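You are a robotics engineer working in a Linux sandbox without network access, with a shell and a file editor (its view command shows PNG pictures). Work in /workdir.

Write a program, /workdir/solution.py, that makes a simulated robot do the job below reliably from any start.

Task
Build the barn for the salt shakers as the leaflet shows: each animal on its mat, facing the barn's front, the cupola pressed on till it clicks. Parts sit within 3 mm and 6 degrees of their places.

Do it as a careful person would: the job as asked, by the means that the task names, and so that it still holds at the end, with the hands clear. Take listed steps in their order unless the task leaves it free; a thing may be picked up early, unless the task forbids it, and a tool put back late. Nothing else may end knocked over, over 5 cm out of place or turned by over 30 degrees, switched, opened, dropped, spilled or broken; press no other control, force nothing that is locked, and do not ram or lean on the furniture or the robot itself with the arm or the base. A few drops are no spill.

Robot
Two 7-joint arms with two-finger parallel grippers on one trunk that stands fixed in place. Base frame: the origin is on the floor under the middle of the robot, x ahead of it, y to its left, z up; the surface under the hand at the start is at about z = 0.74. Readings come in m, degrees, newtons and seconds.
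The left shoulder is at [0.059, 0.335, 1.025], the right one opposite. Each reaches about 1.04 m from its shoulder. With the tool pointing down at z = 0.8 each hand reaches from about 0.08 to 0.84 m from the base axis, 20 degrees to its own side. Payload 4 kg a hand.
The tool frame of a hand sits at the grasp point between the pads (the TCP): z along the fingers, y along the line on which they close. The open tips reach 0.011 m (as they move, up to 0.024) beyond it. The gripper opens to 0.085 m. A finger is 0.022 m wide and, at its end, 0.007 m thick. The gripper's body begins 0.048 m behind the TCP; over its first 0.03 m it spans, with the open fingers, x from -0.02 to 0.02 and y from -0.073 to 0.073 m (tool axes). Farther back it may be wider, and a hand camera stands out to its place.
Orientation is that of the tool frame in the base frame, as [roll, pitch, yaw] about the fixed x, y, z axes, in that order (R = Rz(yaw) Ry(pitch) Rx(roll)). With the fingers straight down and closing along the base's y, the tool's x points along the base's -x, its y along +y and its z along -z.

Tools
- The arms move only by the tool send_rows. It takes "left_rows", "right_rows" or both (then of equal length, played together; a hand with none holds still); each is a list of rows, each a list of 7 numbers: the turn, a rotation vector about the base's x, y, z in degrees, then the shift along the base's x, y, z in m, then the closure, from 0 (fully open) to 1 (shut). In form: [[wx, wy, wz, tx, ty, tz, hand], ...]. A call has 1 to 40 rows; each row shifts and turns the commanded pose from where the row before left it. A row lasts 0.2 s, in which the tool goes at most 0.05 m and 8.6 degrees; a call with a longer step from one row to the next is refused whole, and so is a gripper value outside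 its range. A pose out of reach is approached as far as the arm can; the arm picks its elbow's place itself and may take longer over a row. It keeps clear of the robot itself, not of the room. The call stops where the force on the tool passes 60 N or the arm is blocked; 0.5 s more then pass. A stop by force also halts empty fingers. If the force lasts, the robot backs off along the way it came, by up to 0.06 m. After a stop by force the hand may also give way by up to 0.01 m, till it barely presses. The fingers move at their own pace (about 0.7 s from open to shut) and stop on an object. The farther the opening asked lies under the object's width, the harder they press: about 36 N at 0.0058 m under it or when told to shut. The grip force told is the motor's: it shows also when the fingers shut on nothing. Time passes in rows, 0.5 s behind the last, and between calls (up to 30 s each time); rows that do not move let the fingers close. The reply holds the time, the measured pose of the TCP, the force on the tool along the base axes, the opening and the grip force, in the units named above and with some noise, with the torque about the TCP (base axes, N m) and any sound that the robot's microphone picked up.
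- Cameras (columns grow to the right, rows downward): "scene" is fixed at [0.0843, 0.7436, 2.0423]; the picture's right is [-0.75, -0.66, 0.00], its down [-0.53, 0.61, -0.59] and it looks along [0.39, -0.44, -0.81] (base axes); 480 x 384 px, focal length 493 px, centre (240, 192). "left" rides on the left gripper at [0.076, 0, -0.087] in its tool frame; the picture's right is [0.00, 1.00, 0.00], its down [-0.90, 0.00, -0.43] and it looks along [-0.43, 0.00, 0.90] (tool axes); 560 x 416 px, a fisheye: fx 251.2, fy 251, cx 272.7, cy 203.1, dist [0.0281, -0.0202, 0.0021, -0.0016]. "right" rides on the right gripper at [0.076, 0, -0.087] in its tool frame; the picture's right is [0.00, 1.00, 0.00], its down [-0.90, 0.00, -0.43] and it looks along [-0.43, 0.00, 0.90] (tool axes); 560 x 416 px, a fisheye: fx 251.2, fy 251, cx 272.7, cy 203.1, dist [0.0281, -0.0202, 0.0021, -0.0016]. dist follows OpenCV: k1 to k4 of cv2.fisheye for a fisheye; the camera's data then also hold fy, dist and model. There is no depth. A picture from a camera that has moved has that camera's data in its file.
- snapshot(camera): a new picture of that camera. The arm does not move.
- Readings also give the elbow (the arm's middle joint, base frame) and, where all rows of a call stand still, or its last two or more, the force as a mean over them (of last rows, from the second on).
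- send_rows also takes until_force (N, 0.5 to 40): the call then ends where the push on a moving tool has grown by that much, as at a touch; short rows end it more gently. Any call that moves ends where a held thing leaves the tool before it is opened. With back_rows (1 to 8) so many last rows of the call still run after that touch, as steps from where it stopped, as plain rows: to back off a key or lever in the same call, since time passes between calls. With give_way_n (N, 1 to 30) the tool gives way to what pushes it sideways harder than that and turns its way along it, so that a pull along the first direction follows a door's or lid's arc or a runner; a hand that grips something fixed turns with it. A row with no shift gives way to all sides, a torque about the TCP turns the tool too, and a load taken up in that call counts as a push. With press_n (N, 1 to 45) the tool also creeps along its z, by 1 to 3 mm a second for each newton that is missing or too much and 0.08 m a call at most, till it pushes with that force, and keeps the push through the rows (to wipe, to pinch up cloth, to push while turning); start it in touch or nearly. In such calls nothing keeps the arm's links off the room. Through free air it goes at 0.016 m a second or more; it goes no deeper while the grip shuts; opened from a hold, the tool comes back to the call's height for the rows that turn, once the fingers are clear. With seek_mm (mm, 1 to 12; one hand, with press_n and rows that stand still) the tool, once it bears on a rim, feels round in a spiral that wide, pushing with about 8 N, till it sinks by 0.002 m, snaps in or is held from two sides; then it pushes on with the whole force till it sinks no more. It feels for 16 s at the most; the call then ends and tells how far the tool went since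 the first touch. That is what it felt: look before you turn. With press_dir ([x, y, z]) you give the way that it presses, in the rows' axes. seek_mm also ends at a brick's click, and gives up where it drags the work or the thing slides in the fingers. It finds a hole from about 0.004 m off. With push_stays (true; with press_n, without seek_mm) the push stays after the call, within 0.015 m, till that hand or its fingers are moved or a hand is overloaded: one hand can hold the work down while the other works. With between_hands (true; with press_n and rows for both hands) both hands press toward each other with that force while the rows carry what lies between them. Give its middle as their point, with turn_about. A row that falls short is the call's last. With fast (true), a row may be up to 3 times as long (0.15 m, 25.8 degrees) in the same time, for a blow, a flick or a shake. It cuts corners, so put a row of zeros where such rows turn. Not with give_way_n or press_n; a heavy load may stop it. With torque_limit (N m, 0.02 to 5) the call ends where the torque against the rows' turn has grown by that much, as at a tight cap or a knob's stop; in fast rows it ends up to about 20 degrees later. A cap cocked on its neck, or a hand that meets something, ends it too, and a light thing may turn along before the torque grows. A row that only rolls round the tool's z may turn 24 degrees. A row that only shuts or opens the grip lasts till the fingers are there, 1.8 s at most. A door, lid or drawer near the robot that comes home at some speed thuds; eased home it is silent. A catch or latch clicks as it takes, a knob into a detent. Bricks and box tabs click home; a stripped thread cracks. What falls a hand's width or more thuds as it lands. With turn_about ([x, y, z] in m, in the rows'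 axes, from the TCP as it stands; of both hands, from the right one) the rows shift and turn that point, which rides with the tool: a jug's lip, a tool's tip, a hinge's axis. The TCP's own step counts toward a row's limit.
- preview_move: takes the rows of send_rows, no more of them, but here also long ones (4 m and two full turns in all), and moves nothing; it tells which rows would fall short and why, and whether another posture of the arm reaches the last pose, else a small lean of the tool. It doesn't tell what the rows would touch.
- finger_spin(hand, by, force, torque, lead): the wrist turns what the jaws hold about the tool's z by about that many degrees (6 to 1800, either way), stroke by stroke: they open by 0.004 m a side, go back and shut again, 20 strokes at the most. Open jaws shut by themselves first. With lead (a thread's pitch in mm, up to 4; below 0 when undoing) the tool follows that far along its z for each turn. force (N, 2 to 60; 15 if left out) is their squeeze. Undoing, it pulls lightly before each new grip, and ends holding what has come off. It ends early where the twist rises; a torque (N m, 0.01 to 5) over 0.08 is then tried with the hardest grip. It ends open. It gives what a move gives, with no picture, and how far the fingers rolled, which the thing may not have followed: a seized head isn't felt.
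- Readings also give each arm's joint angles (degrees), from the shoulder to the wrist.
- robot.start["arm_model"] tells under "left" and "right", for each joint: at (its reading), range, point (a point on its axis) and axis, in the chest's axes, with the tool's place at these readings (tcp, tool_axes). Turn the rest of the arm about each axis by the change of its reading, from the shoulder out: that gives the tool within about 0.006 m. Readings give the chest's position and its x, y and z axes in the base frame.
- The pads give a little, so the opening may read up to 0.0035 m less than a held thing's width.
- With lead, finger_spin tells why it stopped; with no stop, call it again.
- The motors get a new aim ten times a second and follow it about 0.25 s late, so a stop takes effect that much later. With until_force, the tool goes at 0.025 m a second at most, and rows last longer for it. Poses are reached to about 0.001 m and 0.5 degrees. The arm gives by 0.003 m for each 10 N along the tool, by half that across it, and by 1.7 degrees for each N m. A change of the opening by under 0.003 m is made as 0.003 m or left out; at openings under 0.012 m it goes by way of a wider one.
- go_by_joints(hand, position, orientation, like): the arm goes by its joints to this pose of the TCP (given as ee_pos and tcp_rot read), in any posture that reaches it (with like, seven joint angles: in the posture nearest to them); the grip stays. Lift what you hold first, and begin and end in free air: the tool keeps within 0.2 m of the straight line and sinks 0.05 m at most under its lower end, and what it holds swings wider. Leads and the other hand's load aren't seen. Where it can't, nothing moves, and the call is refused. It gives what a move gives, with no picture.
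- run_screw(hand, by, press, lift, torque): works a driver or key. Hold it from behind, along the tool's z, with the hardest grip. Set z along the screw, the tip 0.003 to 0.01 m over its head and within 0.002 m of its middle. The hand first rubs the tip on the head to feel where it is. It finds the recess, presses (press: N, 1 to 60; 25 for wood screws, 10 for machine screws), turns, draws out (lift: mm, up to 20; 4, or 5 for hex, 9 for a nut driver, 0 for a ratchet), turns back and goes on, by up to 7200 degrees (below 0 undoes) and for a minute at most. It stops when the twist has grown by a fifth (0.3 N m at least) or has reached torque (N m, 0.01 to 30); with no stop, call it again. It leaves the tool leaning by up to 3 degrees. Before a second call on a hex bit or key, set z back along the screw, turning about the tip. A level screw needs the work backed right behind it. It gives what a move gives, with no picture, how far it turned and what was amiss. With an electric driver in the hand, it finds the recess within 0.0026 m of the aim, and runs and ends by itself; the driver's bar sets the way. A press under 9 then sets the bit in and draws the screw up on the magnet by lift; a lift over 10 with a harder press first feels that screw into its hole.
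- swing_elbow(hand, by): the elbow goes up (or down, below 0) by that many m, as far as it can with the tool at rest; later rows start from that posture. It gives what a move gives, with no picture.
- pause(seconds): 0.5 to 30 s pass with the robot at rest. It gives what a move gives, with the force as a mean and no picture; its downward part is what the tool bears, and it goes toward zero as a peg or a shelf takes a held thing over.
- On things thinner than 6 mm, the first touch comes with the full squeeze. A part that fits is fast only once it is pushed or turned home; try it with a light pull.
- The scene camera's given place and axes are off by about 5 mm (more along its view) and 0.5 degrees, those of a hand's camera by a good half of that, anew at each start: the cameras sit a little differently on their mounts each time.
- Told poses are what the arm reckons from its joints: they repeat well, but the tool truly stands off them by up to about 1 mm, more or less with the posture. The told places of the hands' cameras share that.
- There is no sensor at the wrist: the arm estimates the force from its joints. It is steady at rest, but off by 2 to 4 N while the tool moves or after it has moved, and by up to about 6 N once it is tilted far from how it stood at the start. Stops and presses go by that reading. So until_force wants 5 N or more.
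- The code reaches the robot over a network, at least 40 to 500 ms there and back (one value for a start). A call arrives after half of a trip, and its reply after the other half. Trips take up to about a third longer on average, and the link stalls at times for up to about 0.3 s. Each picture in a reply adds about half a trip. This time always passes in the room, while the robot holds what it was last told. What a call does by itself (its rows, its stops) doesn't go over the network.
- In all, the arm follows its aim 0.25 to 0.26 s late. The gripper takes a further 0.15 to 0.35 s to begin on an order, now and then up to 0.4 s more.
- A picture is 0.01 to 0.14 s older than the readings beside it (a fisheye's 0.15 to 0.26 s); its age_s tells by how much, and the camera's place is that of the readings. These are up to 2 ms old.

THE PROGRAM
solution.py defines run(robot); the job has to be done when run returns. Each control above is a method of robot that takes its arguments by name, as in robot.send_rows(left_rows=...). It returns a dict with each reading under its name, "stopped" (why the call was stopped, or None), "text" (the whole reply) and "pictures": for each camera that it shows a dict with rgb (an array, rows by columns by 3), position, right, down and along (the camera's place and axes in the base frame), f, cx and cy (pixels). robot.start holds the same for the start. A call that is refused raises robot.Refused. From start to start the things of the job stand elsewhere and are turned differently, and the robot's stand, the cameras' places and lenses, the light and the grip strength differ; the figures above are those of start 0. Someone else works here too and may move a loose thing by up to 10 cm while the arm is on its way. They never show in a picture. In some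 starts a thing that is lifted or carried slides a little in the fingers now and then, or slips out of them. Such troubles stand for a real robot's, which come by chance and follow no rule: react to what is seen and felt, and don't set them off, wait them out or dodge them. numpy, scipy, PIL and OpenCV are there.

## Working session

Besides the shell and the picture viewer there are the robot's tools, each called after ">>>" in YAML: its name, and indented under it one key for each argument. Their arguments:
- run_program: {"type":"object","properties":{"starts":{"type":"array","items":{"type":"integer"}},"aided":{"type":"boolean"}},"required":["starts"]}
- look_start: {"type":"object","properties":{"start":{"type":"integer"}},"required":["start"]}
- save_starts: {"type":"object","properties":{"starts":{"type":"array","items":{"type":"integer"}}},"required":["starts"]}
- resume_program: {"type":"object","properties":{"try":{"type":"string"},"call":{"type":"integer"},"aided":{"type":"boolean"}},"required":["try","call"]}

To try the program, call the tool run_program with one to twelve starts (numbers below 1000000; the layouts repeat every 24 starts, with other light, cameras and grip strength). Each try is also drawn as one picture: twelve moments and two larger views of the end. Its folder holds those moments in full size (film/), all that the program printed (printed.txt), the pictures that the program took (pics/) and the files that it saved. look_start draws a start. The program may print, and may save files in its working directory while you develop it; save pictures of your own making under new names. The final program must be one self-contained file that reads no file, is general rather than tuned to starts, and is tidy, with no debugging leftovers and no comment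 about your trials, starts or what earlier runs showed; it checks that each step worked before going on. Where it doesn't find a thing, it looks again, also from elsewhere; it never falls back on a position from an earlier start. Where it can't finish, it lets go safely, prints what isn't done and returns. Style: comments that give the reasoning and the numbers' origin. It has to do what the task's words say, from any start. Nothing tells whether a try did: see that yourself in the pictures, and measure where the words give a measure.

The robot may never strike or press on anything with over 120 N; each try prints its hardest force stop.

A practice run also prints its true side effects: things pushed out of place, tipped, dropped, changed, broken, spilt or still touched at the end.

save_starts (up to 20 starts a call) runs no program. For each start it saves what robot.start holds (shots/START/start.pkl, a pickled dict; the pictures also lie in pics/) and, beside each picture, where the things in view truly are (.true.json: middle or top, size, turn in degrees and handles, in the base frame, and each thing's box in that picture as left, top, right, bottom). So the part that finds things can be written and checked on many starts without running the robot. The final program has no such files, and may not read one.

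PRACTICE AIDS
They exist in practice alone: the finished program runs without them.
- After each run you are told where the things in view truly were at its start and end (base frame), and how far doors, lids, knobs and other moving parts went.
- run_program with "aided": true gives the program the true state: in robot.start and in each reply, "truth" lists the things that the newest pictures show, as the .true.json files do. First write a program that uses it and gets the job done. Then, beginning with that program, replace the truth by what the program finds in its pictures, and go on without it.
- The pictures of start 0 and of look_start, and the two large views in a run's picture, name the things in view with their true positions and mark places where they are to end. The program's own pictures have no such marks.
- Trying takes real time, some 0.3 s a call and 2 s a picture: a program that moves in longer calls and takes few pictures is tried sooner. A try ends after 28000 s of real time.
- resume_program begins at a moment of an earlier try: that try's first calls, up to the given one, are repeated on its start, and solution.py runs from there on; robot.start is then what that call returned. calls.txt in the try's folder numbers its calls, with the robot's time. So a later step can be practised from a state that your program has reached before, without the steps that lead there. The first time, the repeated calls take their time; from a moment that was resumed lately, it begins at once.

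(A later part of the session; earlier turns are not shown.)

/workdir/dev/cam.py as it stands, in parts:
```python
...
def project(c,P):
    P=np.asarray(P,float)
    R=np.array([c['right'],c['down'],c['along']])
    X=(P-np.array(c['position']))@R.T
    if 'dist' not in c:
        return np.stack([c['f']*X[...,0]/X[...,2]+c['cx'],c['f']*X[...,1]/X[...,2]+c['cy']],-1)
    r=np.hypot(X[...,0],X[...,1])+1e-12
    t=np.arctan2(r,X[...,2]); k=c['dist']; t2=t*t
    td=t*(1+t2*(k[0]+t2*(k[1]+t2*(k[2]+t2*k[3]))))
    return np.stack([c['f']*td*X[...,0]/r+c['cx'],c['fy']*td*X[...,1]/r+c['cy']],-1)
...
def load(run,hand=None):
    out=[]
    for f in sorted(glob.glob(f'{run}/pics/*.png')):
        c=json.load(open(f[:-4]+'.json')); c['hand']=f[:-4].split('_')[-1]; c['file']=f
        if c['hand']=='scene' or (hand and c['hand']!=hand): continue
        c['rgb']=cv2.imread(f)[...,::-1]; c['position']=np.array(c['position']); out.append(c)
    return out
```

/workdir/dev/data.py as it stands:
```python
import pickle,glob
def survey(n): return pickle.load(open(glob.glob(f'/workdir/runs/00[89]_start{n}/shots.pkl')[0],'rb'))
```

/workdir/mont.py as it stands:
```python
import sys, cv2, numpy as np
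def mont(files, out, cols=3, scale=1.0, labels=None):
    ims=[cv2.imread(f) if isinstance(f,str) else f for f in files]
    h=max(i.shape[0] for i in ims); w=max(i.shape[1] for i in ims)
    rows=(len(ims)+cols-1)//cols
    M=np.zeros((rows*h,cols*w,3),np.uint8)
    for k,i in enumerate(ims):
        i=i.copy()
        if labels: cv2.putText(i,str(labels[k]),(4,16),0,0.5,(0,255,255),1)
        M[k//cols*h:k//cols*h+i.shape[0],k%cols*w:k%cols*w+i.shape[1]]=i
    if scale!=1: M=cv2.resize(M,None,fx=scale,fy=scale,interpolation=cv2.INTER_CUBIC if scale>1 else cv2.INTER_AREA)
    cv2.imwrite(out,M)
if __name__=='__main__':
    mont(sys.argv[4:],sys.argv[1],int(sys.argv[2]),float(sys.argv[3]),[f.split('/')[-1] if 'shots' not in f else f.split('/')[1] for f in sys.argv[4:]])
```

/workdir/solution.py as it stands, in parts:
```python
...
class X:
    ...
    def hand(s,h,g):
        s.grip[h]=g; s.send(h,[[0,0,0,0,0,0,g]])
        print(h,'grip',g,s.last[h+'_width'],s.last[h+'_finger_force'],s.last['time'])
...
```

View /workdir/v/a.png

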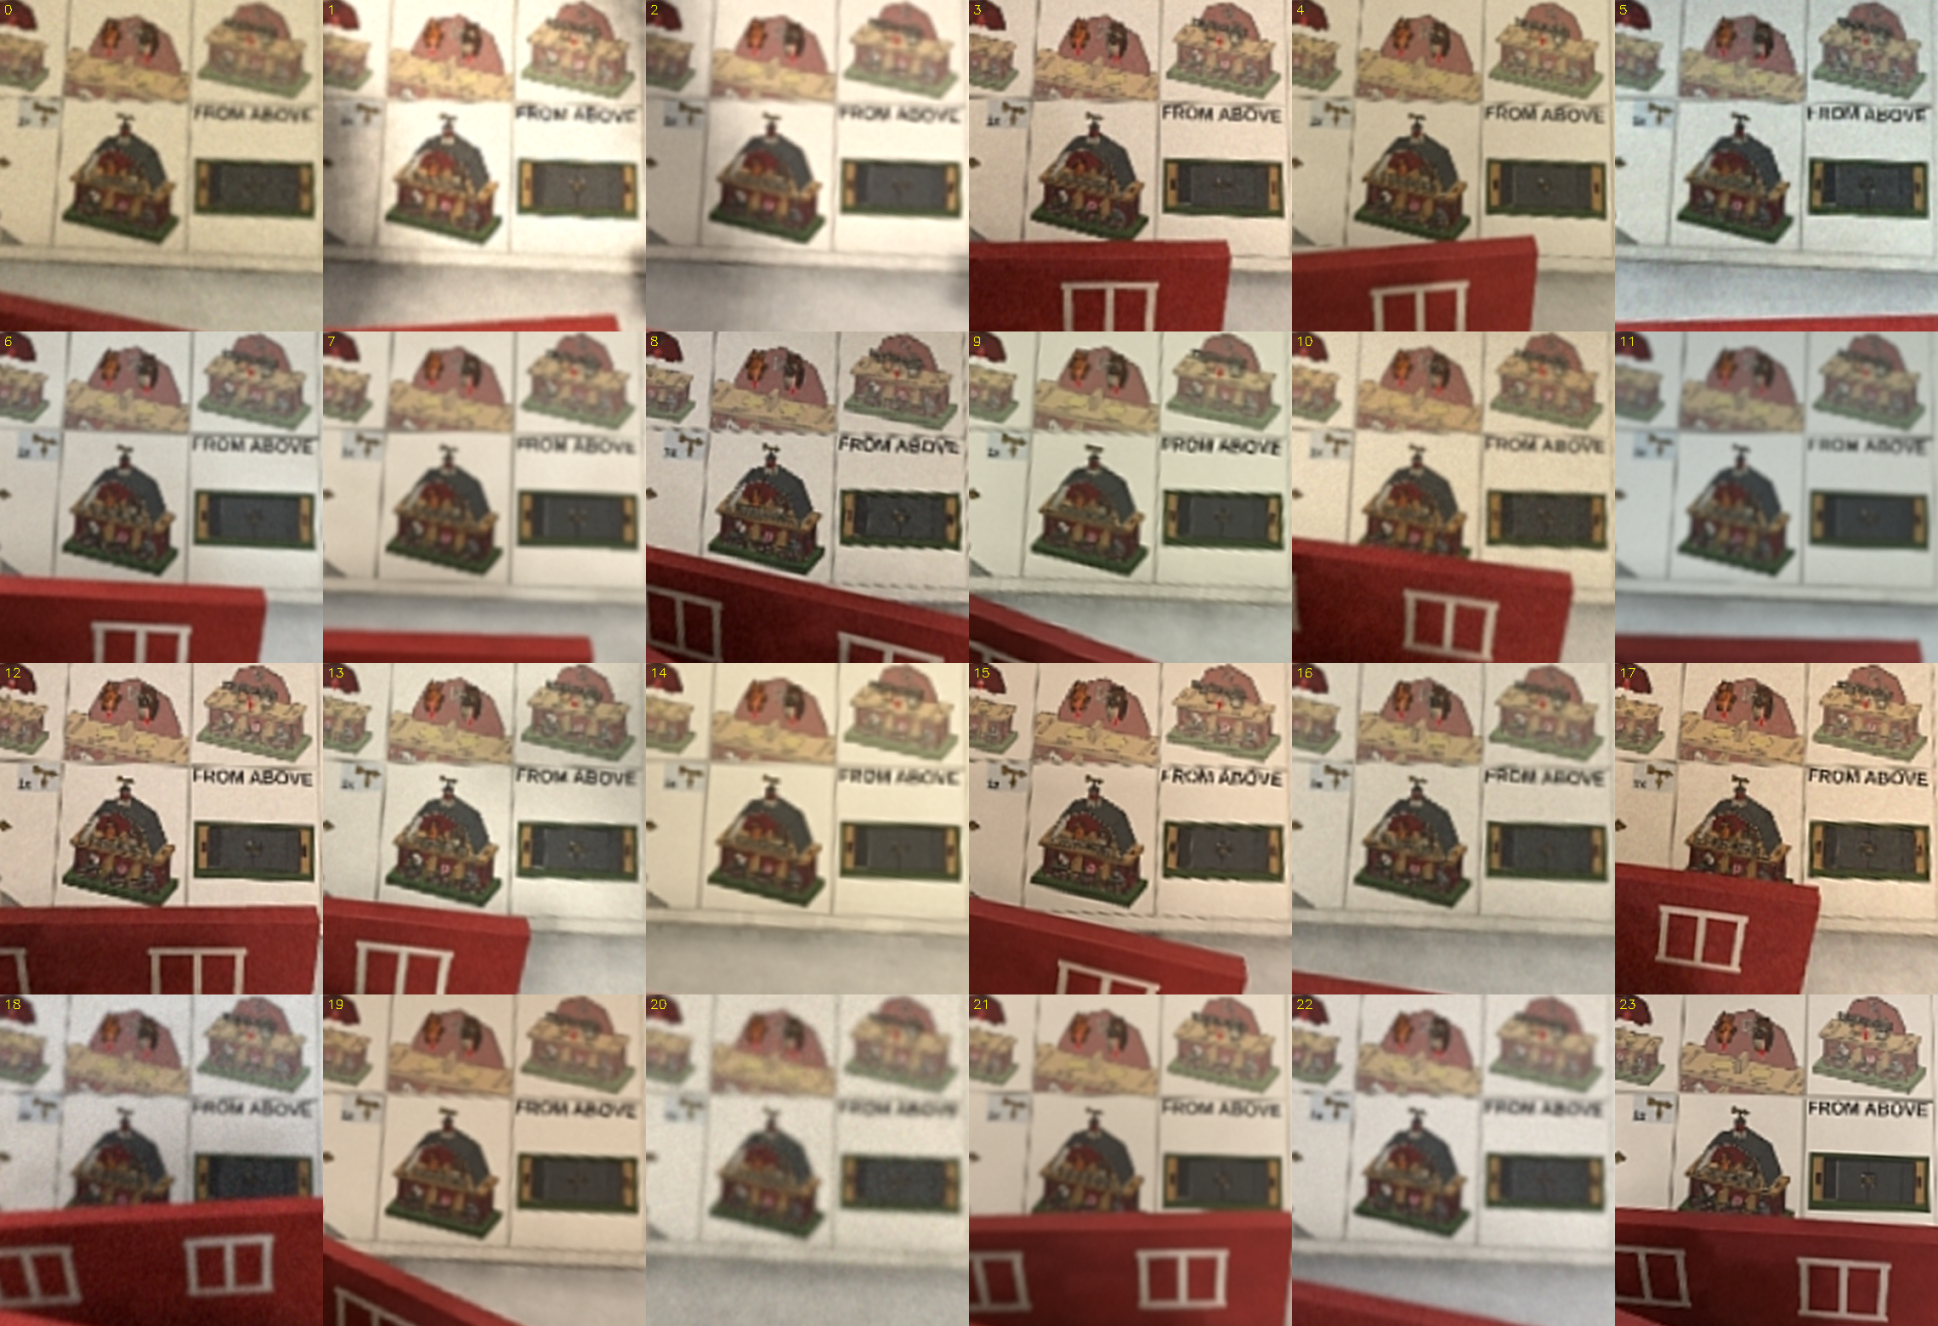

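View /workdir/v/b.png

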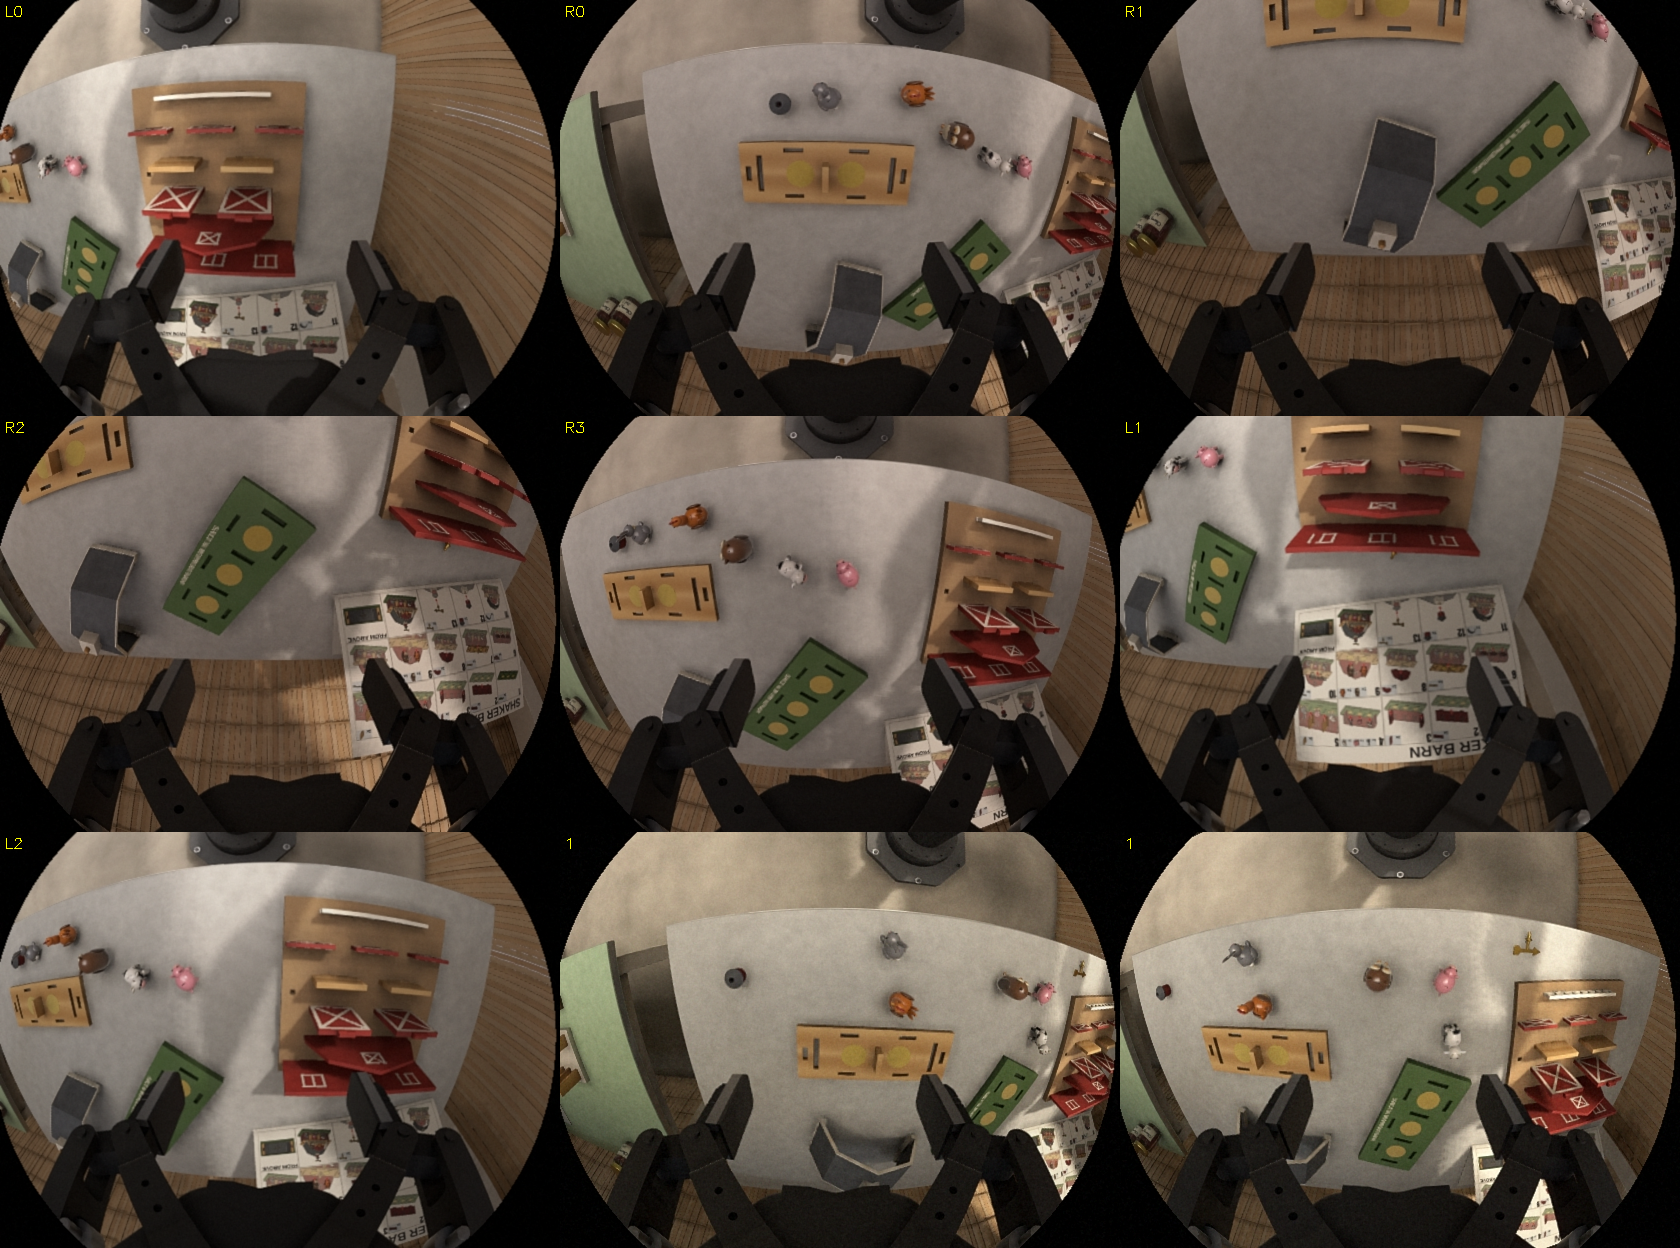

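```bash
cd /workdir
mkdir -p src && cat > src/a_geometry.py <<'E'
import itertools
import math

import cv2
import numpy as np
from scipy import fft
from scipy.spatial import ConvexHull
from scipy.spatial.transform import Rotation

# ----------------------------------------------------------------------------
# Poses and solids. All lengths are mm and all angles degrees; a pose is a 4x4.
# ----------------------------------------------------------------------------


def pose(x=0.0, y=0.0, z=0.0, yaw=0.0, pitch=0.0, roll=0.0):
    T = np.eye(4)
    T[:3, :3] = Rotation.from_euler("xyz", [roll, pitch, yaw], degrees=True).as_matrix()
    T[:3, 3] = x, y, z
    return T


def frame(origin, axes):
    T = np.eye(4)
    T[:3, :3], T[:3, 3] = axes, origin
    return T


def inv(T):
    return frame(-T[:3, :3].T @ T[:3, 3], T[:3, :3].T)


def apply(T, points):
    return np.asarray(points, float) @ T[:3, :3].T + T[:3, 3]


def shifted(T, by):
    return frame(T[:3, 3] + by, T[:3, :3])


def raised(T, by):
    return shifted(T, (0, 0, by))


def spin(rotvec):
    return Rotation.from_rotvec(rotvec, degrees=True).as_matrix()


def turn_between(A, B):
    """The rotation vector, in the outer axes, that turns pose A into pose B."""
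    return Rotation.from_matrix(B[:3, :3] @ A[:3, :3].T).as_rotvec(degrees=True)


def apart(A, B):
    """Distance and angle between two poses."""
    return norm(B[:3, 3] - A[:3, 3]), norm(turn_between(A, B))


def heading(T):
    return math.degrees(math.atan2(T[1, 0], T[0, 0]))


def tilt(T):
    return math.degrees(math.acos(np.clip(T[2, 2], -1, 1)))


def wrap(angle):
    return (angle + 180) % 360 - 180


def norm(v):
    return float(np.linalg.norm(v))


def unit(v):
    return np.asarray(v, float) / norm(v)


class Hull:
    """A convex solid with flat faces. As paint it only recolours what it encloses."""

    def __init__(self, points, colour, paint=False):
        hull = ConvexHull(points)
        planes = np.unique(hull.equations.round(5), axis=0)
        self.normals, self.offsets = planes[:, :3], -planes[:, 3]
        self.corners = hull.points[hull.vertices]
        self.triangles = hull.points[hull.simplices]
        self.colour, self.paint = np.float32(colour), paint

    def outside(self, points):
        """How far the points are outside (a lower bound); negative inside."""
        return (points @ self.normals.T - self.offsets).max(-1)

    def skin(self, step):
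        """Points all over the surface, about a step apart."""
        points = []
        for a, b, c in self.triangles:
            n = int(max(norm(b - a), norm(c - a), norm(c - b)) / step) + 1
            i, j = np.tril_indices(n + 1)
            points.append(a + np.outer(i, b - a) / n + np.outer(j, c - b) / n)
        return np.concatenate(points)

    def cast(self, eye, x, y):
        """Inverse depth (0 for a miss) and normal of what the rays (x, y, 1) of a
        pinhole at the pose `eye` hit. A plane's inverse depth is linear in x and y."""
        gaps = self.offsets - self.normals @ eye[:3, 3]
        front = gaps < 0
        if not front.any():
            return None
        k = np.float32(self.normals @ eye[:3, :3] / np.where(gaps == 0, 1e-6, gaps)[:, None])[:, :, None, None]
        planes = k[:, 0] * x + (k[:, 1] * y + k[:, 2])
        entries = planes[front]
        near = entries.min(0)
        hit = near > planes[~front].max(0, initial=0)
        return near * hit, lambda where: self.normals[front][entries[:, where].argmin(0)]


class Egg:
    """An ellipsoid, turned about its centre by roll, pitch and yaw."""

    def __init__(self, centre, radii, colour, roll=0, pitch=0, yaw=0, paint=False):
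        self.centre, self.radii = np.array(centre, float), np.array(radii, float)
        self.axes = pose(yaw=yaw, pitch=pitch, roll=roll)[:3, :3]
        self.squash = (self.axes / self.radii).T        # maps it onto the unit ball
        self.corners = self.centre + np.array(list(itertools.product(*zip(-self.radii, self.radii)))) @ self.axes.T
        self.colour, self.paint = np.float32(colour), paint

    def outside(self, points):
        q = (points - self.centre) @ self.squash.T
        size = np.linalg.norm(q, axis=-1) + 1e-9
        return size * (size - 1) / (np.linalg.norm(q / self.radii, axis=-1) + 1e-9)

    def skin(self, step):
        n = int(13 * (self.radii.max() / step) ** 2) + 12
        z = np.linspace(-1, 1, n)
        turn, r = 2.39996 * np.arange(n), np.sqrt(1 - z * z)       # the golden angle spreads them evenly
        return self.centre + (np.c_[r * np.cos(turn), r * np.sin(turn), z] * self.radii) @ self.axes.T

    def cast(self, eye, x, y):
        start = self.squash @ (eye[:3, 3] - self.centre)
        far = start @ start - 1
        if far <= 0:
            return None
        rays = [m[0] * x + (m[1] * y + m[2]) for m in self.squash @ eye[:3, :3]]
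        along = -sum(s * r for s, r in zip(start, rays))
        root = along * along - far * sum(r * r for r in rays)
        near = np.float32((along + np.sqrt(np.abs(root))) / far * ((root > 0) & (along > 0)))

        def normal(where):
            n = (start + np.stack([r[where] for r in rays], -1) / near[where][:, None]) @ self.squash
            return n / np.linalg.norm(n, axis=1, keepdims=True)
        return near, normal


def box(x, y, z, colour, paint=False):
    """A box; each extent is a (low, high) pair, or a full size about zero."""
    return Hull(list(itertools.product(*[(-e / 2, e / 2) if np.isscalar(e) else e for e in (x, y, z)])), colour, paint)


def around(middle, size):
    return middle - size / 2, middle + size / 2


def plate(outline, thickness, colour, paint=False):
    """An (x, z) outline given a thickness along y."""
    sides = (-thickness / 2, thickness / 2) if np.isscalar(thickness) else thickness
    return Hull([(x, y, z) for x, z in outline for y in sides], colour, paint)


def mirrored(outline):
    return list(outline) + [(-x, z) for x, z in outline]


def lathe(profile, colour, x=0, y=0, sides=24, paint=False):
    """A round solid about an upright axis, from (radius, z) pairs."""
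    turns = np.arange(sides) * 2 * np.pi / sides
    grow = 2 / (1 + math.cos(math.pi / sides))      # so that the polygon has the circle's mean width
    return Hull([(x + grow * r * math.cos(a), y + grow * r * math.sin(a), z) for r, z in profile for a in turns],
                colour, paint)


class Shape:
    """A rigid thing made of solids."""

    def __init__(self, *solids):
        self.solids = solids
        self.matter = [s for s in solids if not s.paint]
        corners = np.concatenate([s.corners for s in self.matter])
        self.low, self.high = corners.min(0), corners.max(0)
        self.corners = np.array(list(itertools.product(*zip(self.low, self.high))))
        self.middle, self.radius = (self.low + self.high) / 2, norm(self.high - self.low) / 2
        self.skins = {}

    def outside(self, points):
        return np.min([s.outside(points) for s in self.matter], axis=0)

    def skin(self, step=4):
        if step not in self.skins:
            points = np.concatenate([s.skin(step) for s in self.matter])
            points = points[self.outside(points) > -0.5]
            self.skins[step] = points[np.unique(np.round(points / (0.6 * step)), axis=0, return_index=True)[1]]
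        return self.skins[step]
E
cat > src/c_vision.py <<'E'


# ----------------------------------------------------------------------------
# Vision: draw the shapes where they are thought to be, and move them until the
# drawing's edges lie on the picture's. Edges are taken from the logarithm of
# the colours, which neither exposure nor colour cast changes.
# ----------------------------------------------------------------------------

FISHEYE_REACH = 1.10    # rad off the axis at which the fisheye's round frame begins


class Picture:
    """A hand camera's picture, with the true pose of the camera and what rode on the hand."""

    def __init__(self, data, camera, riders):
        self.rgb = np.float32(data["rgb"])
        self.lens = {key: data[key] for key in ("f", "fy", "cx", "cy", "dist")}
        self.camera, self.riders = camera, riders

    def pixels(self, rays):
        """Where rays (in the camera's axes) meet the picture, and whether they do."""
        lens = self.lens
        off = np.hypot(rays[..., 0], rays[..., 1]) + 1e-9
        angle = np.arctan2(off, rays[..., 2])
        bent = angle * np.polyval([*lens["dist"][::-1], 1], angle * angle) / off
        u, v = lens["f"] * bent * rays[..., 0] + lens["cx"], lens["fy"] * bent * rays[..., 1] + lens["cy"]
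        height, width = self.rgb.shape[:2]
        inside = (angle < FISHEYE_REACH) & (u > 1) & (v > 1) & (u < width - 2) & (v < height - 2)
        return np.float32(u), np.float32(v), inside

    def shows(self, points):
        return self.pixels(apply(inv(self.camera), points))[2]


class View:
    """A pinhole camera with square pixels of `pitch` rad; pixel (0, 0) looks along (left, top, 1)."""

    def __init__(self, eye, pitch, left, top, width, height):
        self.eye, self.pitch, self.left, self.top = eye, pitch, left, top
        self.width, self.height = width, height
        self.x = np.float32(left + pitch * np.arange(width))[None, :]
        self.y = np.float32(top + pitch * np.arange(height))[:, None]

    def finer(self, times):
        inset = self.pitch * (1 - 1 / times) / 2
        return View(self.eye, self.pitch / times, self.left - inset, self.top - inset,
                    self.width * times, self.height * times)

    def rays(self):
        return np.dstack(np.broadcast_arrays(self.x, self.y, np.float32(1)))

    def window(self, points):
        """Rows and columns that cover points given in the view's axes, or None."""
        depth = points[:, 2]
        if depth.max() <= 1:
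            return None
        if depth.min() <= 1:
            return slice(0, self.height), slice(0, self.width)
        at = (points[:, :2] / depth[:, None] - (self.left, self.top)) / self.pitch
        (c0, r0), (c1, r1) = np.maximum(at.min(0), 0), np.minimum(at.max(0) + 1, (self.width, self.height))
        return (slice(int(r0), int(r1)), slice(int(c0), int(c1))) if int(c0) < int(c1) and int(r0) < int(r1) else None

    def take(self, picture):
        """The picture as this view would have taken it, and where it has any."""
        u, v, inside = picture.pixels(self.rays() @ np.float32(self.eye[:3, :3].T @ picture.camera[:3, :3]))
        shrink = self.pitch * picture.lens["f"]
        rgb = cv2.GaussianBlur(picture.rgb, (0, 0), 0.35 * shrink) if shrink > 1.5 else picture.rgb
        return cv2.remap(rgb, u, v, cv2.INTER_CUBIC, borderMode=cv2.BORDER_REPLICATE), inside


def aimed(origin, target):
    """A camera pose that looks at the target, with the world's up at the picture's top."""
    along = unit(target - origin)
    right = unit(np.cross(along + (1e-4, 0, 0), (0, 0, 1)))
    right = unit(right - along * (right @ along))
    return frame(origin, np.c_[right, np.cross(along, right), along])


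def draw(view, things):
    """Colour, inverse depth and index (-1 for bare table) of the (shape, pose) things."""
    size = view.height, view.width
    colour, light = np.empty((*size, 3), np.float32), np.ones(size, np.float32)
    colour[:] = TABLE_GREY
    near, owner = np.zeros(size, np.float32), np.full(size, -1, np.int16)
    for index, (shape, T) in enumerate(things):
        eye = inv(T) @ view.eye
        seen = inv(eye)
        if view.window(apply(seen, shape.corners)) is None:
            continue
        for solid in shape.solids:
            window = view.window(apply(seen, solid.corners))
            if window is None:
                continue
            x, y = view.x[:, window[1]], view.y[window[0]]
            if solid.paint:
                rows, columns = np.nonzero(owner[window] == index)
                points = np.c_[x[0, columns], y[rows, 0], np.ones(len(rows))] / near[window][rows, columns, None]
                inside = solid.outside(apply(eye, points)) < 0
                colour[window][rows[inside], columns[inside]] = solid.colour
                continue
            hit = solid.cast(eye, x, y)
            if hit is not None:
                ahead = hit[0] > near[window]
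                near[window][ahead], owner[window][ahead], colour[window][ahead] = hit[0][ahead], index, solid.colour
                # The room is lit from above: in the pictures an upright face has 0.68 of a top's brightness.
                light[window][ahead] = 0.68 + 0.32 * (hit[1](ahead) @ T[2, :3])
    return colour * light[..., None], near, owner


# Brightness and two colour differences. Colour counts more, since shadows leave it alone.
OPPONENTS = np.float32([[1 / 3, 1 / 3, 1 / 3], [1.2, -1.2, 0], [0.5, 0.5, -1]])


def slopes(image):
    return [cv2.Sobel(image, cv2.CV_32F, *order, scale=1 / 8) for order in ((1, 0), (0, 1))]


def edges(rgb, blur):
    """Six gradients a pixel, scaled so that any clear edge has about the same strength."""
    tones = np.log(np.maximum(cv2.GaussianBlur(rgb, (0, 0), blur), 0) + 25) @ OPPONENTS.T     # 25 keeps grain out of blacks
    g = np.dstack(slopes(tones))
    return g / np.sqrt(cv2.GaussianBlur((g * g).sum(2), (0, 0), 2.5) + 0.025 ** 2)[..., None]


def grown(mask, by):
    return cv2.dilate(np.uint8(mask), cv2.getStructuringElement(cv2.MORPH_ELLIPSE, (2 * by + 1,) * 2)) > 0


class Match:
    """The drawn edges of some things in one picture, as 3D points that can be moved over it."""

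    CELL = 7    # px; within a cell the drawn and the seen edges are taken to differ by one factor

    def __init__(self, picture, things, others, coarseness):
        self.count = 0
        points = np.concatenate([apply(T, shape.skin(12)) for shape, T in things])
        points = points[picture.shows(points)]
        if len(points) < 4:
            return
        origin = picture.camera[:3, 3]
        towards = points - origin
        eye = aimed(origin, origin + (towards / np.linalg.norm(towards, axis=1, keepdims=True)).mean(0))
        local = apply(inv(eye), points)
        flat = np.clip(local[:, :2] / np.maximum(local[:, 2:], 1), -1.6, 1.6)
        pitch = coarseness / picture.lens["f"]
        margin = 8 * pitch + 0.02
        low, span = flat.min(0) - margin, np.ptp(flat, axis=0) + 2 * margin
        pitch = max(pitch, coarseness * math.sqrt(span.prod() / 150000))
        view = self.view = View(eye, pitch, *low, *(int(s / pitch) for s in span))
        times = int(np.clip(math.sqrt(120000 / (view.width * view.height)), 1, 3))
        colour, near, owner = draw(view.finer(times), things + others + picture.riders)
        size = view.width, view.height
        own = (owner >= 0) & (owner < len(things))
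        own_near = cv2.resize(cv2.dilate(near * own, np.ones((times, times), np.uint8)), size, interpolation=cv2.INTER_NEAREST_EXACT)
        other_near = cv2.resize(near * ~own, size, interpolation=cv2.INTER_NEAREST_EXACT)
        rgb, inside = view.take(picture)
        # An edge moves with the surface in front. Where that is another thing's, it tells nothing of ours.
        spread = cv2.dilate(own_near, cv2.getStructuringElement(cv2.MORPH_ELLIPSE, (7, 7)))
        usable = (spread > 0) & ~grown((other_near > 1.04 * spread) & (spread > 0) | ~inside, 3)
        self.rgb, self.drawn = rgb, cv2.resize(colour, size, interpolation=cv2.INTER_AREA)
        self.seen = edges(rgb, 0.8)
        drawn = edges(self.drawn, math.hypot(0.8, 0.9 / coarseness))    # a lens blurs by about 0.9 px
        strength = cv2.GaussianBlur((drawn * drawn).sum(2), (0, 0), 1)
        rows, columns = np.nonzero(usable & (strength > 0.15))
        self.count = len(rows)
        if self.count == 0:
            return
        self.edges = drawn[rows, columns]
        self.slopes = np.stack([s[rows, columns] for s in slopes(drawn)], -1)
        self.points = apply(eye, view.rays()[rows, columns] / spread[rows, columns, None])
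        self.cells = np.unique(rows // self.CELL * 10000 + columns // self.CELL, return_inverse=True)[1]

    def compare(self, move):
        """The seen edges under the points after a move, and the points in the view's axes."""
        view = self.view
        local = apply(inv(view.eye) @ move, self.points)
        at = np.float32((local[:, :2] / local[:, 2:] - (view.left, view.top)) / view.pitch)
        at = np.pad(at, ((0, -len(at) % 64), (0, 0))).reshape(-1, 64, 2)
        seen = [cv2.remap(self.seen[..., k:k + 3], at, None, cv2.INTER_CUBIC) for k in (0, 3)]
        return np.dstack(seen).reshape(-1, 6)[:self.count], local

    def step(self, move, pivot):
        """Gauss-Newton's matrix and right side for a further shift and turn in the axes of `pivot`."""
        seen, local = self.compare(move)
        cells = self.cells
        both, drawn2, seen2 = (np.bincount(cells, (a * b).sum(1)) for a, b in
                               ((seen, self.edges), (self.edges, self.edges), (seen, seen)))
        gain = np.clip(both / drawn2, 0, 1.5)
        misfit = (seen2 - gain * both) / np.bincount(cells)
        weight = (1 / (0.1 + np.maximum(misfit, 0)))[cells]
        gain = gain[cells]
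        pivot = inv(self.view.eye) @ pivot
        axes = pivot[:3, :3].T
        motion = np.concatenate([np.broadcast_to(axes, (self.count, 3, 3)),
                                 np.cross(axes, (local - pivot[:3, 3])[:, None]) * (math.pi / 180)], 1)
        flow = (motion[..., :2] - motion[..., 2:] * (local[:, :2] / local[:, 2:])[:, None]) \
            / (local[:, 2, None, None] * self.view.pitch)
        J = (self.slopes @ flow.transpose(0, 2, 1) * (gain * np.sqrt(weight))[:, None, None]).reshape(-1, 6)
        residual = ((seen - gain[:, None] * self.edges) * np.sqrt(weight)[:, None]).ravel()
        return J.T @ J, -J.T @ residual, (flow * flow).sum(2).mean(0) ** 0.5

    def sums(self, move):
        seen = self.compare(move)[0]
        return np.array([(seen * self.edges).sum(), (self.edges ** 2).sum(), (seen ** 2).sum()])


class Fit:
    """What a fit found: the pose, how well its edges agree (-1 to 1), how many pixels
    took part, and the standard deviations (mm and degrees) that remain."""

    def __init__(self, T, score=0.0, count=0, doubt=np.full(6, np.inf)):
        self.pose, self.score, self.count, self.doubt = T, score, count, doubt


ON_TABLE = (30, 30, 0, 0, 0, 30)
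SHARED_PIXELS = 60      # neighbouring pixels err together: this many count as one measurement


def fit(parts, guess, pictures, others=(), freedom=ON_TABLE, axes=np.eye(3), levels=(3, 1.7, 1)):
    """Refine the pose of a rigid group of (shape, pose in the group) from coarse to fine. `freedom` holds
    the standard deviations of the guess: shifts along and turns about `axes`, 0 for what is known."""
    free = np.flatnonzero(freedom)
    prior = 1 / np.array(freedom, float)[free] ** 2
    T, gone = guess, np.zeros(6)
    for coarseness in levels:
        things = [(shape, T @ place) for shape, place in parts]
        matches = [m for m in (Match(p, things, list(others), coarseness) for p in pictures) if m.count > 20]
        if not matches:
            return Fit(T)
        drawn_at = inv(T)
        for _ in range(12):
            steps = [m.step(T @ drawn_at, frame(T[:3, 3], axes)) for m in matches]
            H = sum(s[0] for s in steps)[np.ix_(free, free)] / SHARED_PIXELS + np.diag(prior)
            delta = np.zeros(6)
            delta[free] = np.linalg.solve(H, sum(s[1] for s in steps)[free] / SHARED_PIXELS - prior * gone[free])
            pixels = max(norm(s[2] * delta) for s in steps)
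            delta *= min(1, 1.5 / (pixels + 1e-9))
            gone += delta
            T = frame(T[:3, 3] + axes @ delta[:3], spin(axes @ delta[3:]) @ T[:3, :3])
            if pixels < 0.03:
                break
    both, drawn2, seen2 = sum(m.sums(T @ drawn_at) for m in matches)
    doubt = np.zeros(6)
    doubt[free] = np.sqrt(np.diag(np.linalg.inv(H)))
    return Fit(T, both / math.sqrt(drawn2 * seen2 + 1e-9), sum(m.count for m in matches), doubt)
E
cat > t.py <<'E'
import pickle,cv2,numpy as np,sys
sys.path.insert(0,'dev')
from cam import *
from mont import mont
L=pickle.load(open('runs/005_start15/shots.pkl','rb'))
ims=[]
for i in (62,64,67):
    im=L[i]['rgb'][200:,:290,::-1].astype(float); im=(255*(im/255)**0.5).astype(np.uint8)
    ims.append(cv2.resize(im,None,fx=3,fy=3,interpolation=cv2.INTER_CUBIC))
L=load('runs/007_start15','right')
print(len(L))
ims.append(cv2.resize((255*(L[1]['rgb'][...,::-1]/255)**0.6).astype(np.uint8),None,fx=1.55,fy=1.55,interpolation=cv2.INTER_CUBIC))
mont(ims,'v/a.png',2)
E
python3 t.py
```

```text
15
```

View /workdir/v/a.png

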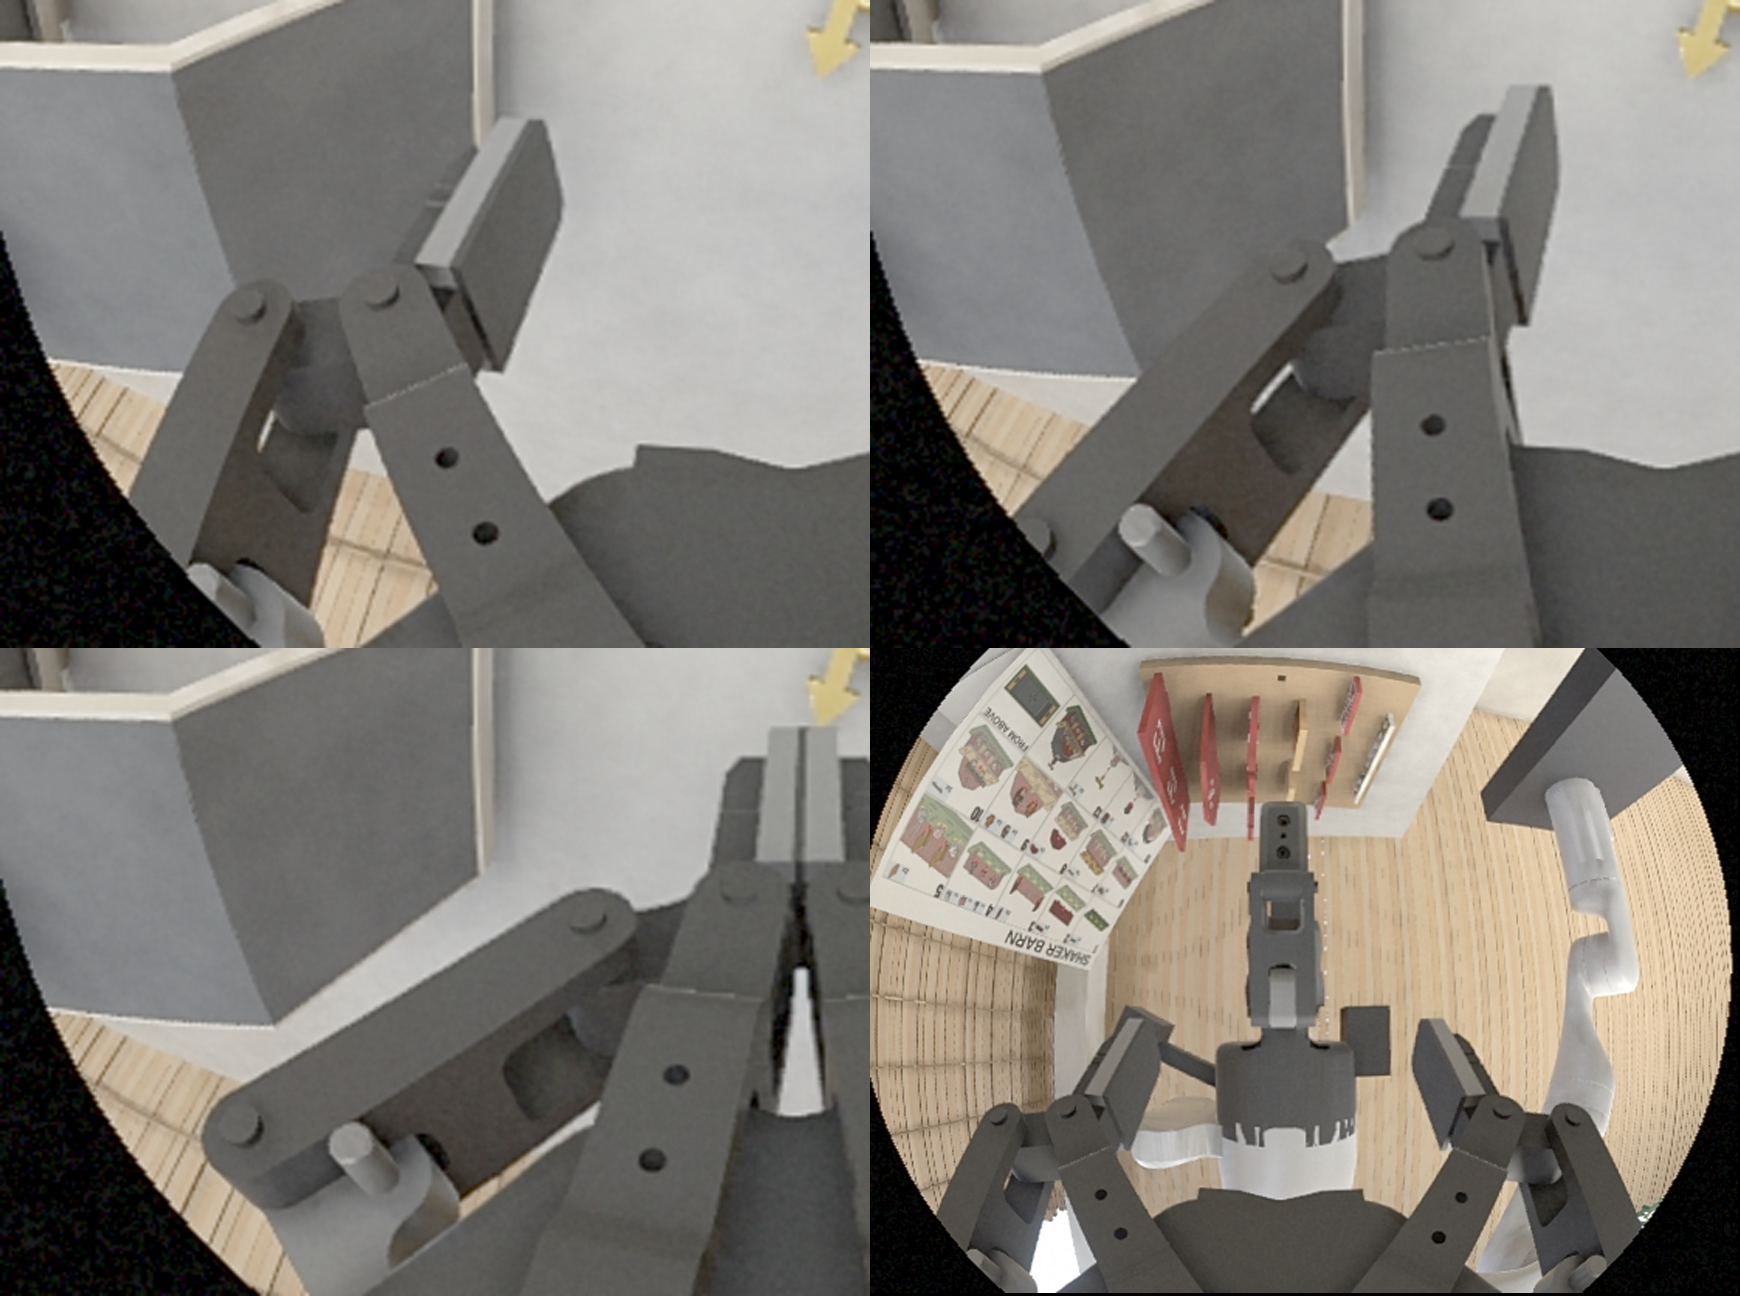

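```bash
cd /workdir && cat > src/b_shapes.py <<'E'


# ----------------------------------------------------------------------------
# The kit, measured with the hand cameras.
# ----------------------------------------------------------------------------

TABLE_Z = 740
TABLE_GREY = (170, 170, 170)
GREEN, YELLOW, RED, TRIM = (80, 115, 62), (195, 160, 70), (140, 42, 38), (215, 210, 195)
WOOD, BOARD, SLATE, BLACK, GOLD = (205, 155, 95), (150, 112, 75), (75, 78, 88), (36, 36, 36), (190, 150, 55)

TAB = 10
STALL, SIDE, MAT_Y, BACK_Y, GATE_Y = 83.2, 124.7, 4.5, 46, -39.5


def slot(x, y, length, width, top, colour):
    return box(around(x, length), around(y, width), around(top, 1), colour, paint=True)


def mat(x, y, top, colour):
    return Egg((x, y, top), (22, 22, 0.5), colour, paint=True)


def tab(x, width, thickness, colour):
    return box(around(x, width), thickness, (-TAB, 0), colour)


def bar(a, b, width, thickness, colour=TRIM):
    """A strip of trim from a to b (x, z), on both faces of a plate."""
    side = unit((a[1] - b[1], b[0] - a[0])) * width / 2
    return plate([np.add(end, sign * side) for end in (a, b) for sign in (-1, 1)], thickness + 1, colour, paint=True)


def framed(x, width, low, high, strip, thickness, crossed):
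    inner = around(x, width - 2 * strip), (low + strip, high - strip)
    (x0, x1), (z0, z1) = inner
    bars = [((x0, z0), (x1, z1)), ((x0, z1), (x1, z0))] if crossed else [((x, z0), (x, z1))]
    return [box(around(x, width), thickness + 1, (low, high), TRIM, paint=True),
            box(inner[0], thickness + 1, inner[1], RED, paint=True), *(bar(a, b, strip, thickness) for a, b in bars)]


PIT = (30, 40, 26)
BASE = Shape(box(296, 132, (-20, 0), GREEN),
             *(slot(x, BACK_Y, 31, 9, 0, PIT) for x in (-STALL, STALL)),
             *(slot(x, MAT_Y, 9, 41, 0, PIT) for x in (-SIDE, -STALL / 2, STALL / 2, SIDE)),
             *(slot(x, GATE_Y, 31, 7, 0, PIT) for x in (-STALL, 0, STALL)),
             *(mat(x, MAT_Y, 0, YELLOW) for x in (-STALL, 0, STALL)))
E
cat > dev/lab.py <<'E'
"dev helpers on top of the src pieces"
import glob,pickle,json,sys,time,os
os.environ.setdefault('OMP_NUM_THREADS','1'); os.environ.setdefault('OPENBLAS_NUM_THREADS','1')
sys.path.insert(0,'/workdir')
for _f in sorted(glob.glob('/workdir/src/*.py')): exec(compile(open(_f).read(),_f,'exec'))
from mont import mont
np.set_printoptions(precision=2,suppress=True,linewidth=200)
def told_cam(c):
    R=np.array([c['right'],c['down'],c['along']]).T; U,_,V=np.linalg.svd(R)
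    return frame(np.array(c['position'])*1000,U@V)
def d6(d): return frame(d[:3],spin(np.array(d[3:6],float)))
def to6(T): return np.r_[T[:3,3],Rotation.from_matrix(T[:3,:3]).as_rotvec(degrees=True)]
def survey_pics(n): return pickle.load(open(glob.glob(f'/workdir/runs/00[89]_start{n}/shots.pkl')[0],'rb'))
def shots(r): return pickle.load(open(f'/workdir/runs/{r}/shots.pkl','rb'))
def xyy(T): return np.array([*T[:3,3],heading(T)])
def view_of(pic,target,half,n):
    o=pic.camera[:3,3]; d=norm(target-o); p=2*half/d/n
    return View(aimed(o,np.array(target,float)),p,-p*(n-1)/2,-p*(n-1)/2,n,n)
def outline(view,things):
    col,near,own=draw(view,things)
    l=np.log(col+10); e=np.zeros(near.shape,bool)
    e[:,1:]|=(np.abs(l[:,1:]-l[:,:-1]).max(2)>0.07)|(np.abs(near[:,1:]-near[:,:-1])>0.02*near[:,1:]); e[1:]|=(np.abs(l[1:]-l[:-1]).max(2)>0.07)|(np.abs(near[1:]-near[:-1])>0.02*near[1:])
    return e,col
def overlay(pic,things,target,half,n=300,gamma=0.8,view=None,both=False,alpha=0.6):
    v=view or view_of(pic,target,half,n); rgb,_=v.take(pic); im=np.clip(255*(np.maximum(rgb,0)/255)**gamma,0,255)
    e,col=outline(v,things+pic.riders); raw=im.copy(); im[e]=im[e]*(1-alpha)+alpha*np.array([0,255,255])
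    if both: im=np.vstack([raw,np.clip(255*(col/255)**gamma,0,255),im]) if both==2 else np.vstack([raw,im])
    return np.uint8(im[...,::-1])
def shape_fit(build,p0,sig,views,iters=6,times=2,verbose=True,step=None,blur=1.15,freeze=None):
    """build(p,k) -> (things, others, picture) for view k. views: list of View. sig: prior sd per parameter"""
    p=np.array(p0,float); sig=np.array(sig,float); free=np.flatnonzero(sig)
    step=np.minimum(sig*0.3,np.where(sig>=8,2.0,0.3)) if step is None else np.array(step,float)
    def rend(p,k,full=False):
        th,ot,pic,v=build(p,k,views[k]); col,near,own=draw(v.finer(times),th+ot)
        e=edges(cv2.resize(col,(v.width,v.height),interpolation=cv2.INTER_AREA),blur)
        if not full: return e
        own=cv2.resize(own,(v.width,v.height),interpolation=cv2.INTER_NEAREST_EXACT); near=cv2.resize(near,(v.width,v.height),interpolation=cv2.INTER_NEAREST_EXACT)
        mine=(own>=0)&(own<len(th)); rgb,inside=v.take(pic); sp=cv2.dilate(near*mine,np.ones((7,7),np.uint8))
        return e,edges(rgb,0.8),(sp>0)&~grown(~inside|((near*~mine>1.04*sp)&(sp>0)),3)
    for it in range(iters):
        H=np.zeros((len(free),)*2); g=np.zeros(len(free)); S=np.zeros(3)
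        for k in range(len(views)):
            e,s,m=rend(p,k,True); B=lambda a:cv2.GaussianBlur(a,(0,0),2.5)
            es,ee,ss=B((e*s).sum(2)),B((e*e).sum(2)),B((s*s).sum(2))
            gain=np.clip(es/(ee+0.02),0,1.3); w=1/(0.1+np.maximum(ss-gain*es,0)); m&=ee>0.05
            gw=(gain*np.sqrt(w))[m][:,None]; r=((s-gain[...,None]*e)[m]*np.sqrt(w[m])[:,None]).ravel()
            S+=[(e*s)[m].sum(),(e*e)[m].sum(),(s*s)[m].sum()]
            J=np.zeros((len(free),len(r)),np.float32)
            for j,i in enumerate(free):
                if freeze and freeze(i,k): continue
                a=p.copy(); a[i]+=step[i]; b=p.copy(); b[i]-=step[i]
                J[j]=((rend(a,k)-rend(b,k))[m]*gw).ravel()/(2*step[i])
            H+=J@J.T; g+=J@r
        H=H/60+np.diag(1/sig[free]**2); g=g/60-(p-p0)[free]/sig[free]**2
        d=np.linalg.solve(H,g); d=np.clip(d*1.2,-4*step[free],4*step[free]); p[free]+=d
        if verbose: print(it,'score %.3f'%(S[0]/np.sqrt(S[1]*S[2])),'max step %.2f'%np.abs(d/step[free]).max(),flush=True)
    sd=np.zeros(len(p)); sd[free]=np.sqrt(np.diag(np.linalg.inv(H)))
    return p,sd
E
cat > t.py <<'E'
exec(open('dev/lab.py').read())
L=shots('006_start15')
for c in L[:3]:
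    T=frame(c['pose'][0]*1000,c['pose'][1]); print(to6(inv(T)@told_cam(c)), (inv(T)@told_cam(c))[:3,:3].ravel().round(4).tolist())
for n in (0,5,9):
  s=pickle.load(open(f'shots/{n}/start.pkl','rb'))
  for h in ('left','right'):
    T=frame(np.array(s[h+'_ee_pos'])*1000,Rotation.from_euler('xyz',s[h+'_tcp_rot'],degrees=True).as_matrix()); print(n,h,to6(inv(T)@told_cam(s['pictures'][h])),s['pictures'][h]['right'],s[h+'_tcp_rot'])
B=pose(560,-45,760,-84)
ims=[]
for i in range(42,50):
    p=Picture(L[i],told_cam(L[i]),[]); t=time.time(); f=fit([(BASE,np.eye(4))],B,[p],freedom=(30,30,30,0,0,30)); print(i,xyy(f.pose),round(f.score,3),f.count,f.doubt,round(time.time()-t,2))
    ims.append(overlay(p,[(BASE,f.pose)],B[:3,3],150,450))
mont(ims[:6],'v/a.png',3)
E
python3 t.py
```

```text
[ 76.5   -0.17 -87.07 -19.93 -20.    88.43] [-0.001, -0.9029, -0.4298, 1.0, -0.0006, -0.0009, 0.0005, -0.4298, 0.9029]
[ 76.4   -0.07 -86.97 -19.95 -20.06  88.43] [-0.0012, -0.9026, -0.4305, 1.0, -0.0007, -0.0014, 0.001, -0.4305, 0.9026]
[ 76.25  -0.12 -87.23 -19.93 -20.06  88.45] [-0.0015, -0.9026, -0.4304, 1.0, -0.0009, -0.0017, 0.0011, -0.4304, 0.9026]
0 left [ 76.4    0.37 -86.9  -19.98 -19.95  88.34] [-0.  1.  0.] [180.0, 0.0, -179.8]
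0 right [ 76.2    0.2  -87.   -20.03 -19.98  88.31] [-0.  1.  0.] [180.0, 0.0, -180.0]
5 left [ 76.8    0.3  -86.4  -19.93 -19.97  88.36] [-0.  1. -0.] [-180.0, 0.0, 180.0]
5 right [ 76.4    0.47 -87.   -19.97 -19.95  88.38] [0. 1. 0.] [-180.0, 0.0, 179.9]
9 left [ 76.7    0.47 -86.8  -19.97 -20.12  88.38] [ 0.  1. -0.] [-180.0, 0.0, 179.9]
9 right [ 76.4    0.2  -87.   -20.02 -20.13  88.42] [ 0.  1. -0.] [180.0, 0.0, 180.0]
42 [556.75 -43.71 758.19 -83.75] 0.833 13812 [0.08 0.1  0.15 0.   0.   0.06] 0.1
43 [559.28 -41.53 758.11 -83.7 ] 0.659 17708 [0.1  0.08 0.11 0.   0.   0.06] 0.11
44 [562.48 -42.6  758.   -83.82] 0.698 15990 [0.11 0.1  0.15 0.   0.   0.06] 0.11
45 [563.18 -45.61 757.69 -83.8 ] 0.87 15698 [0.07 0.09 0.14 0.   0.   0.05] 0.1
46 [563.48 -45.79 758.16 -83.65] 0.802 14560 [0.09 0.08 0.12 0.   0.   0.07] 0.13
47 [557.48 -46.93 757.91 -84.01] 0.895 13247 [0.09 0.09 0.12 0.   0.   0.06] 0.1
48 [560.38 -48.35 757.91 -83.9 ] 0.851 18022 [0.09 0.09 0.09 0.   0.   0.06] 0.13
49 [560.6  -47.95 757.94 -83.79] 0.893 19751 [0.05 0.08 0.08 0.   0.   0.03] 0.12
```

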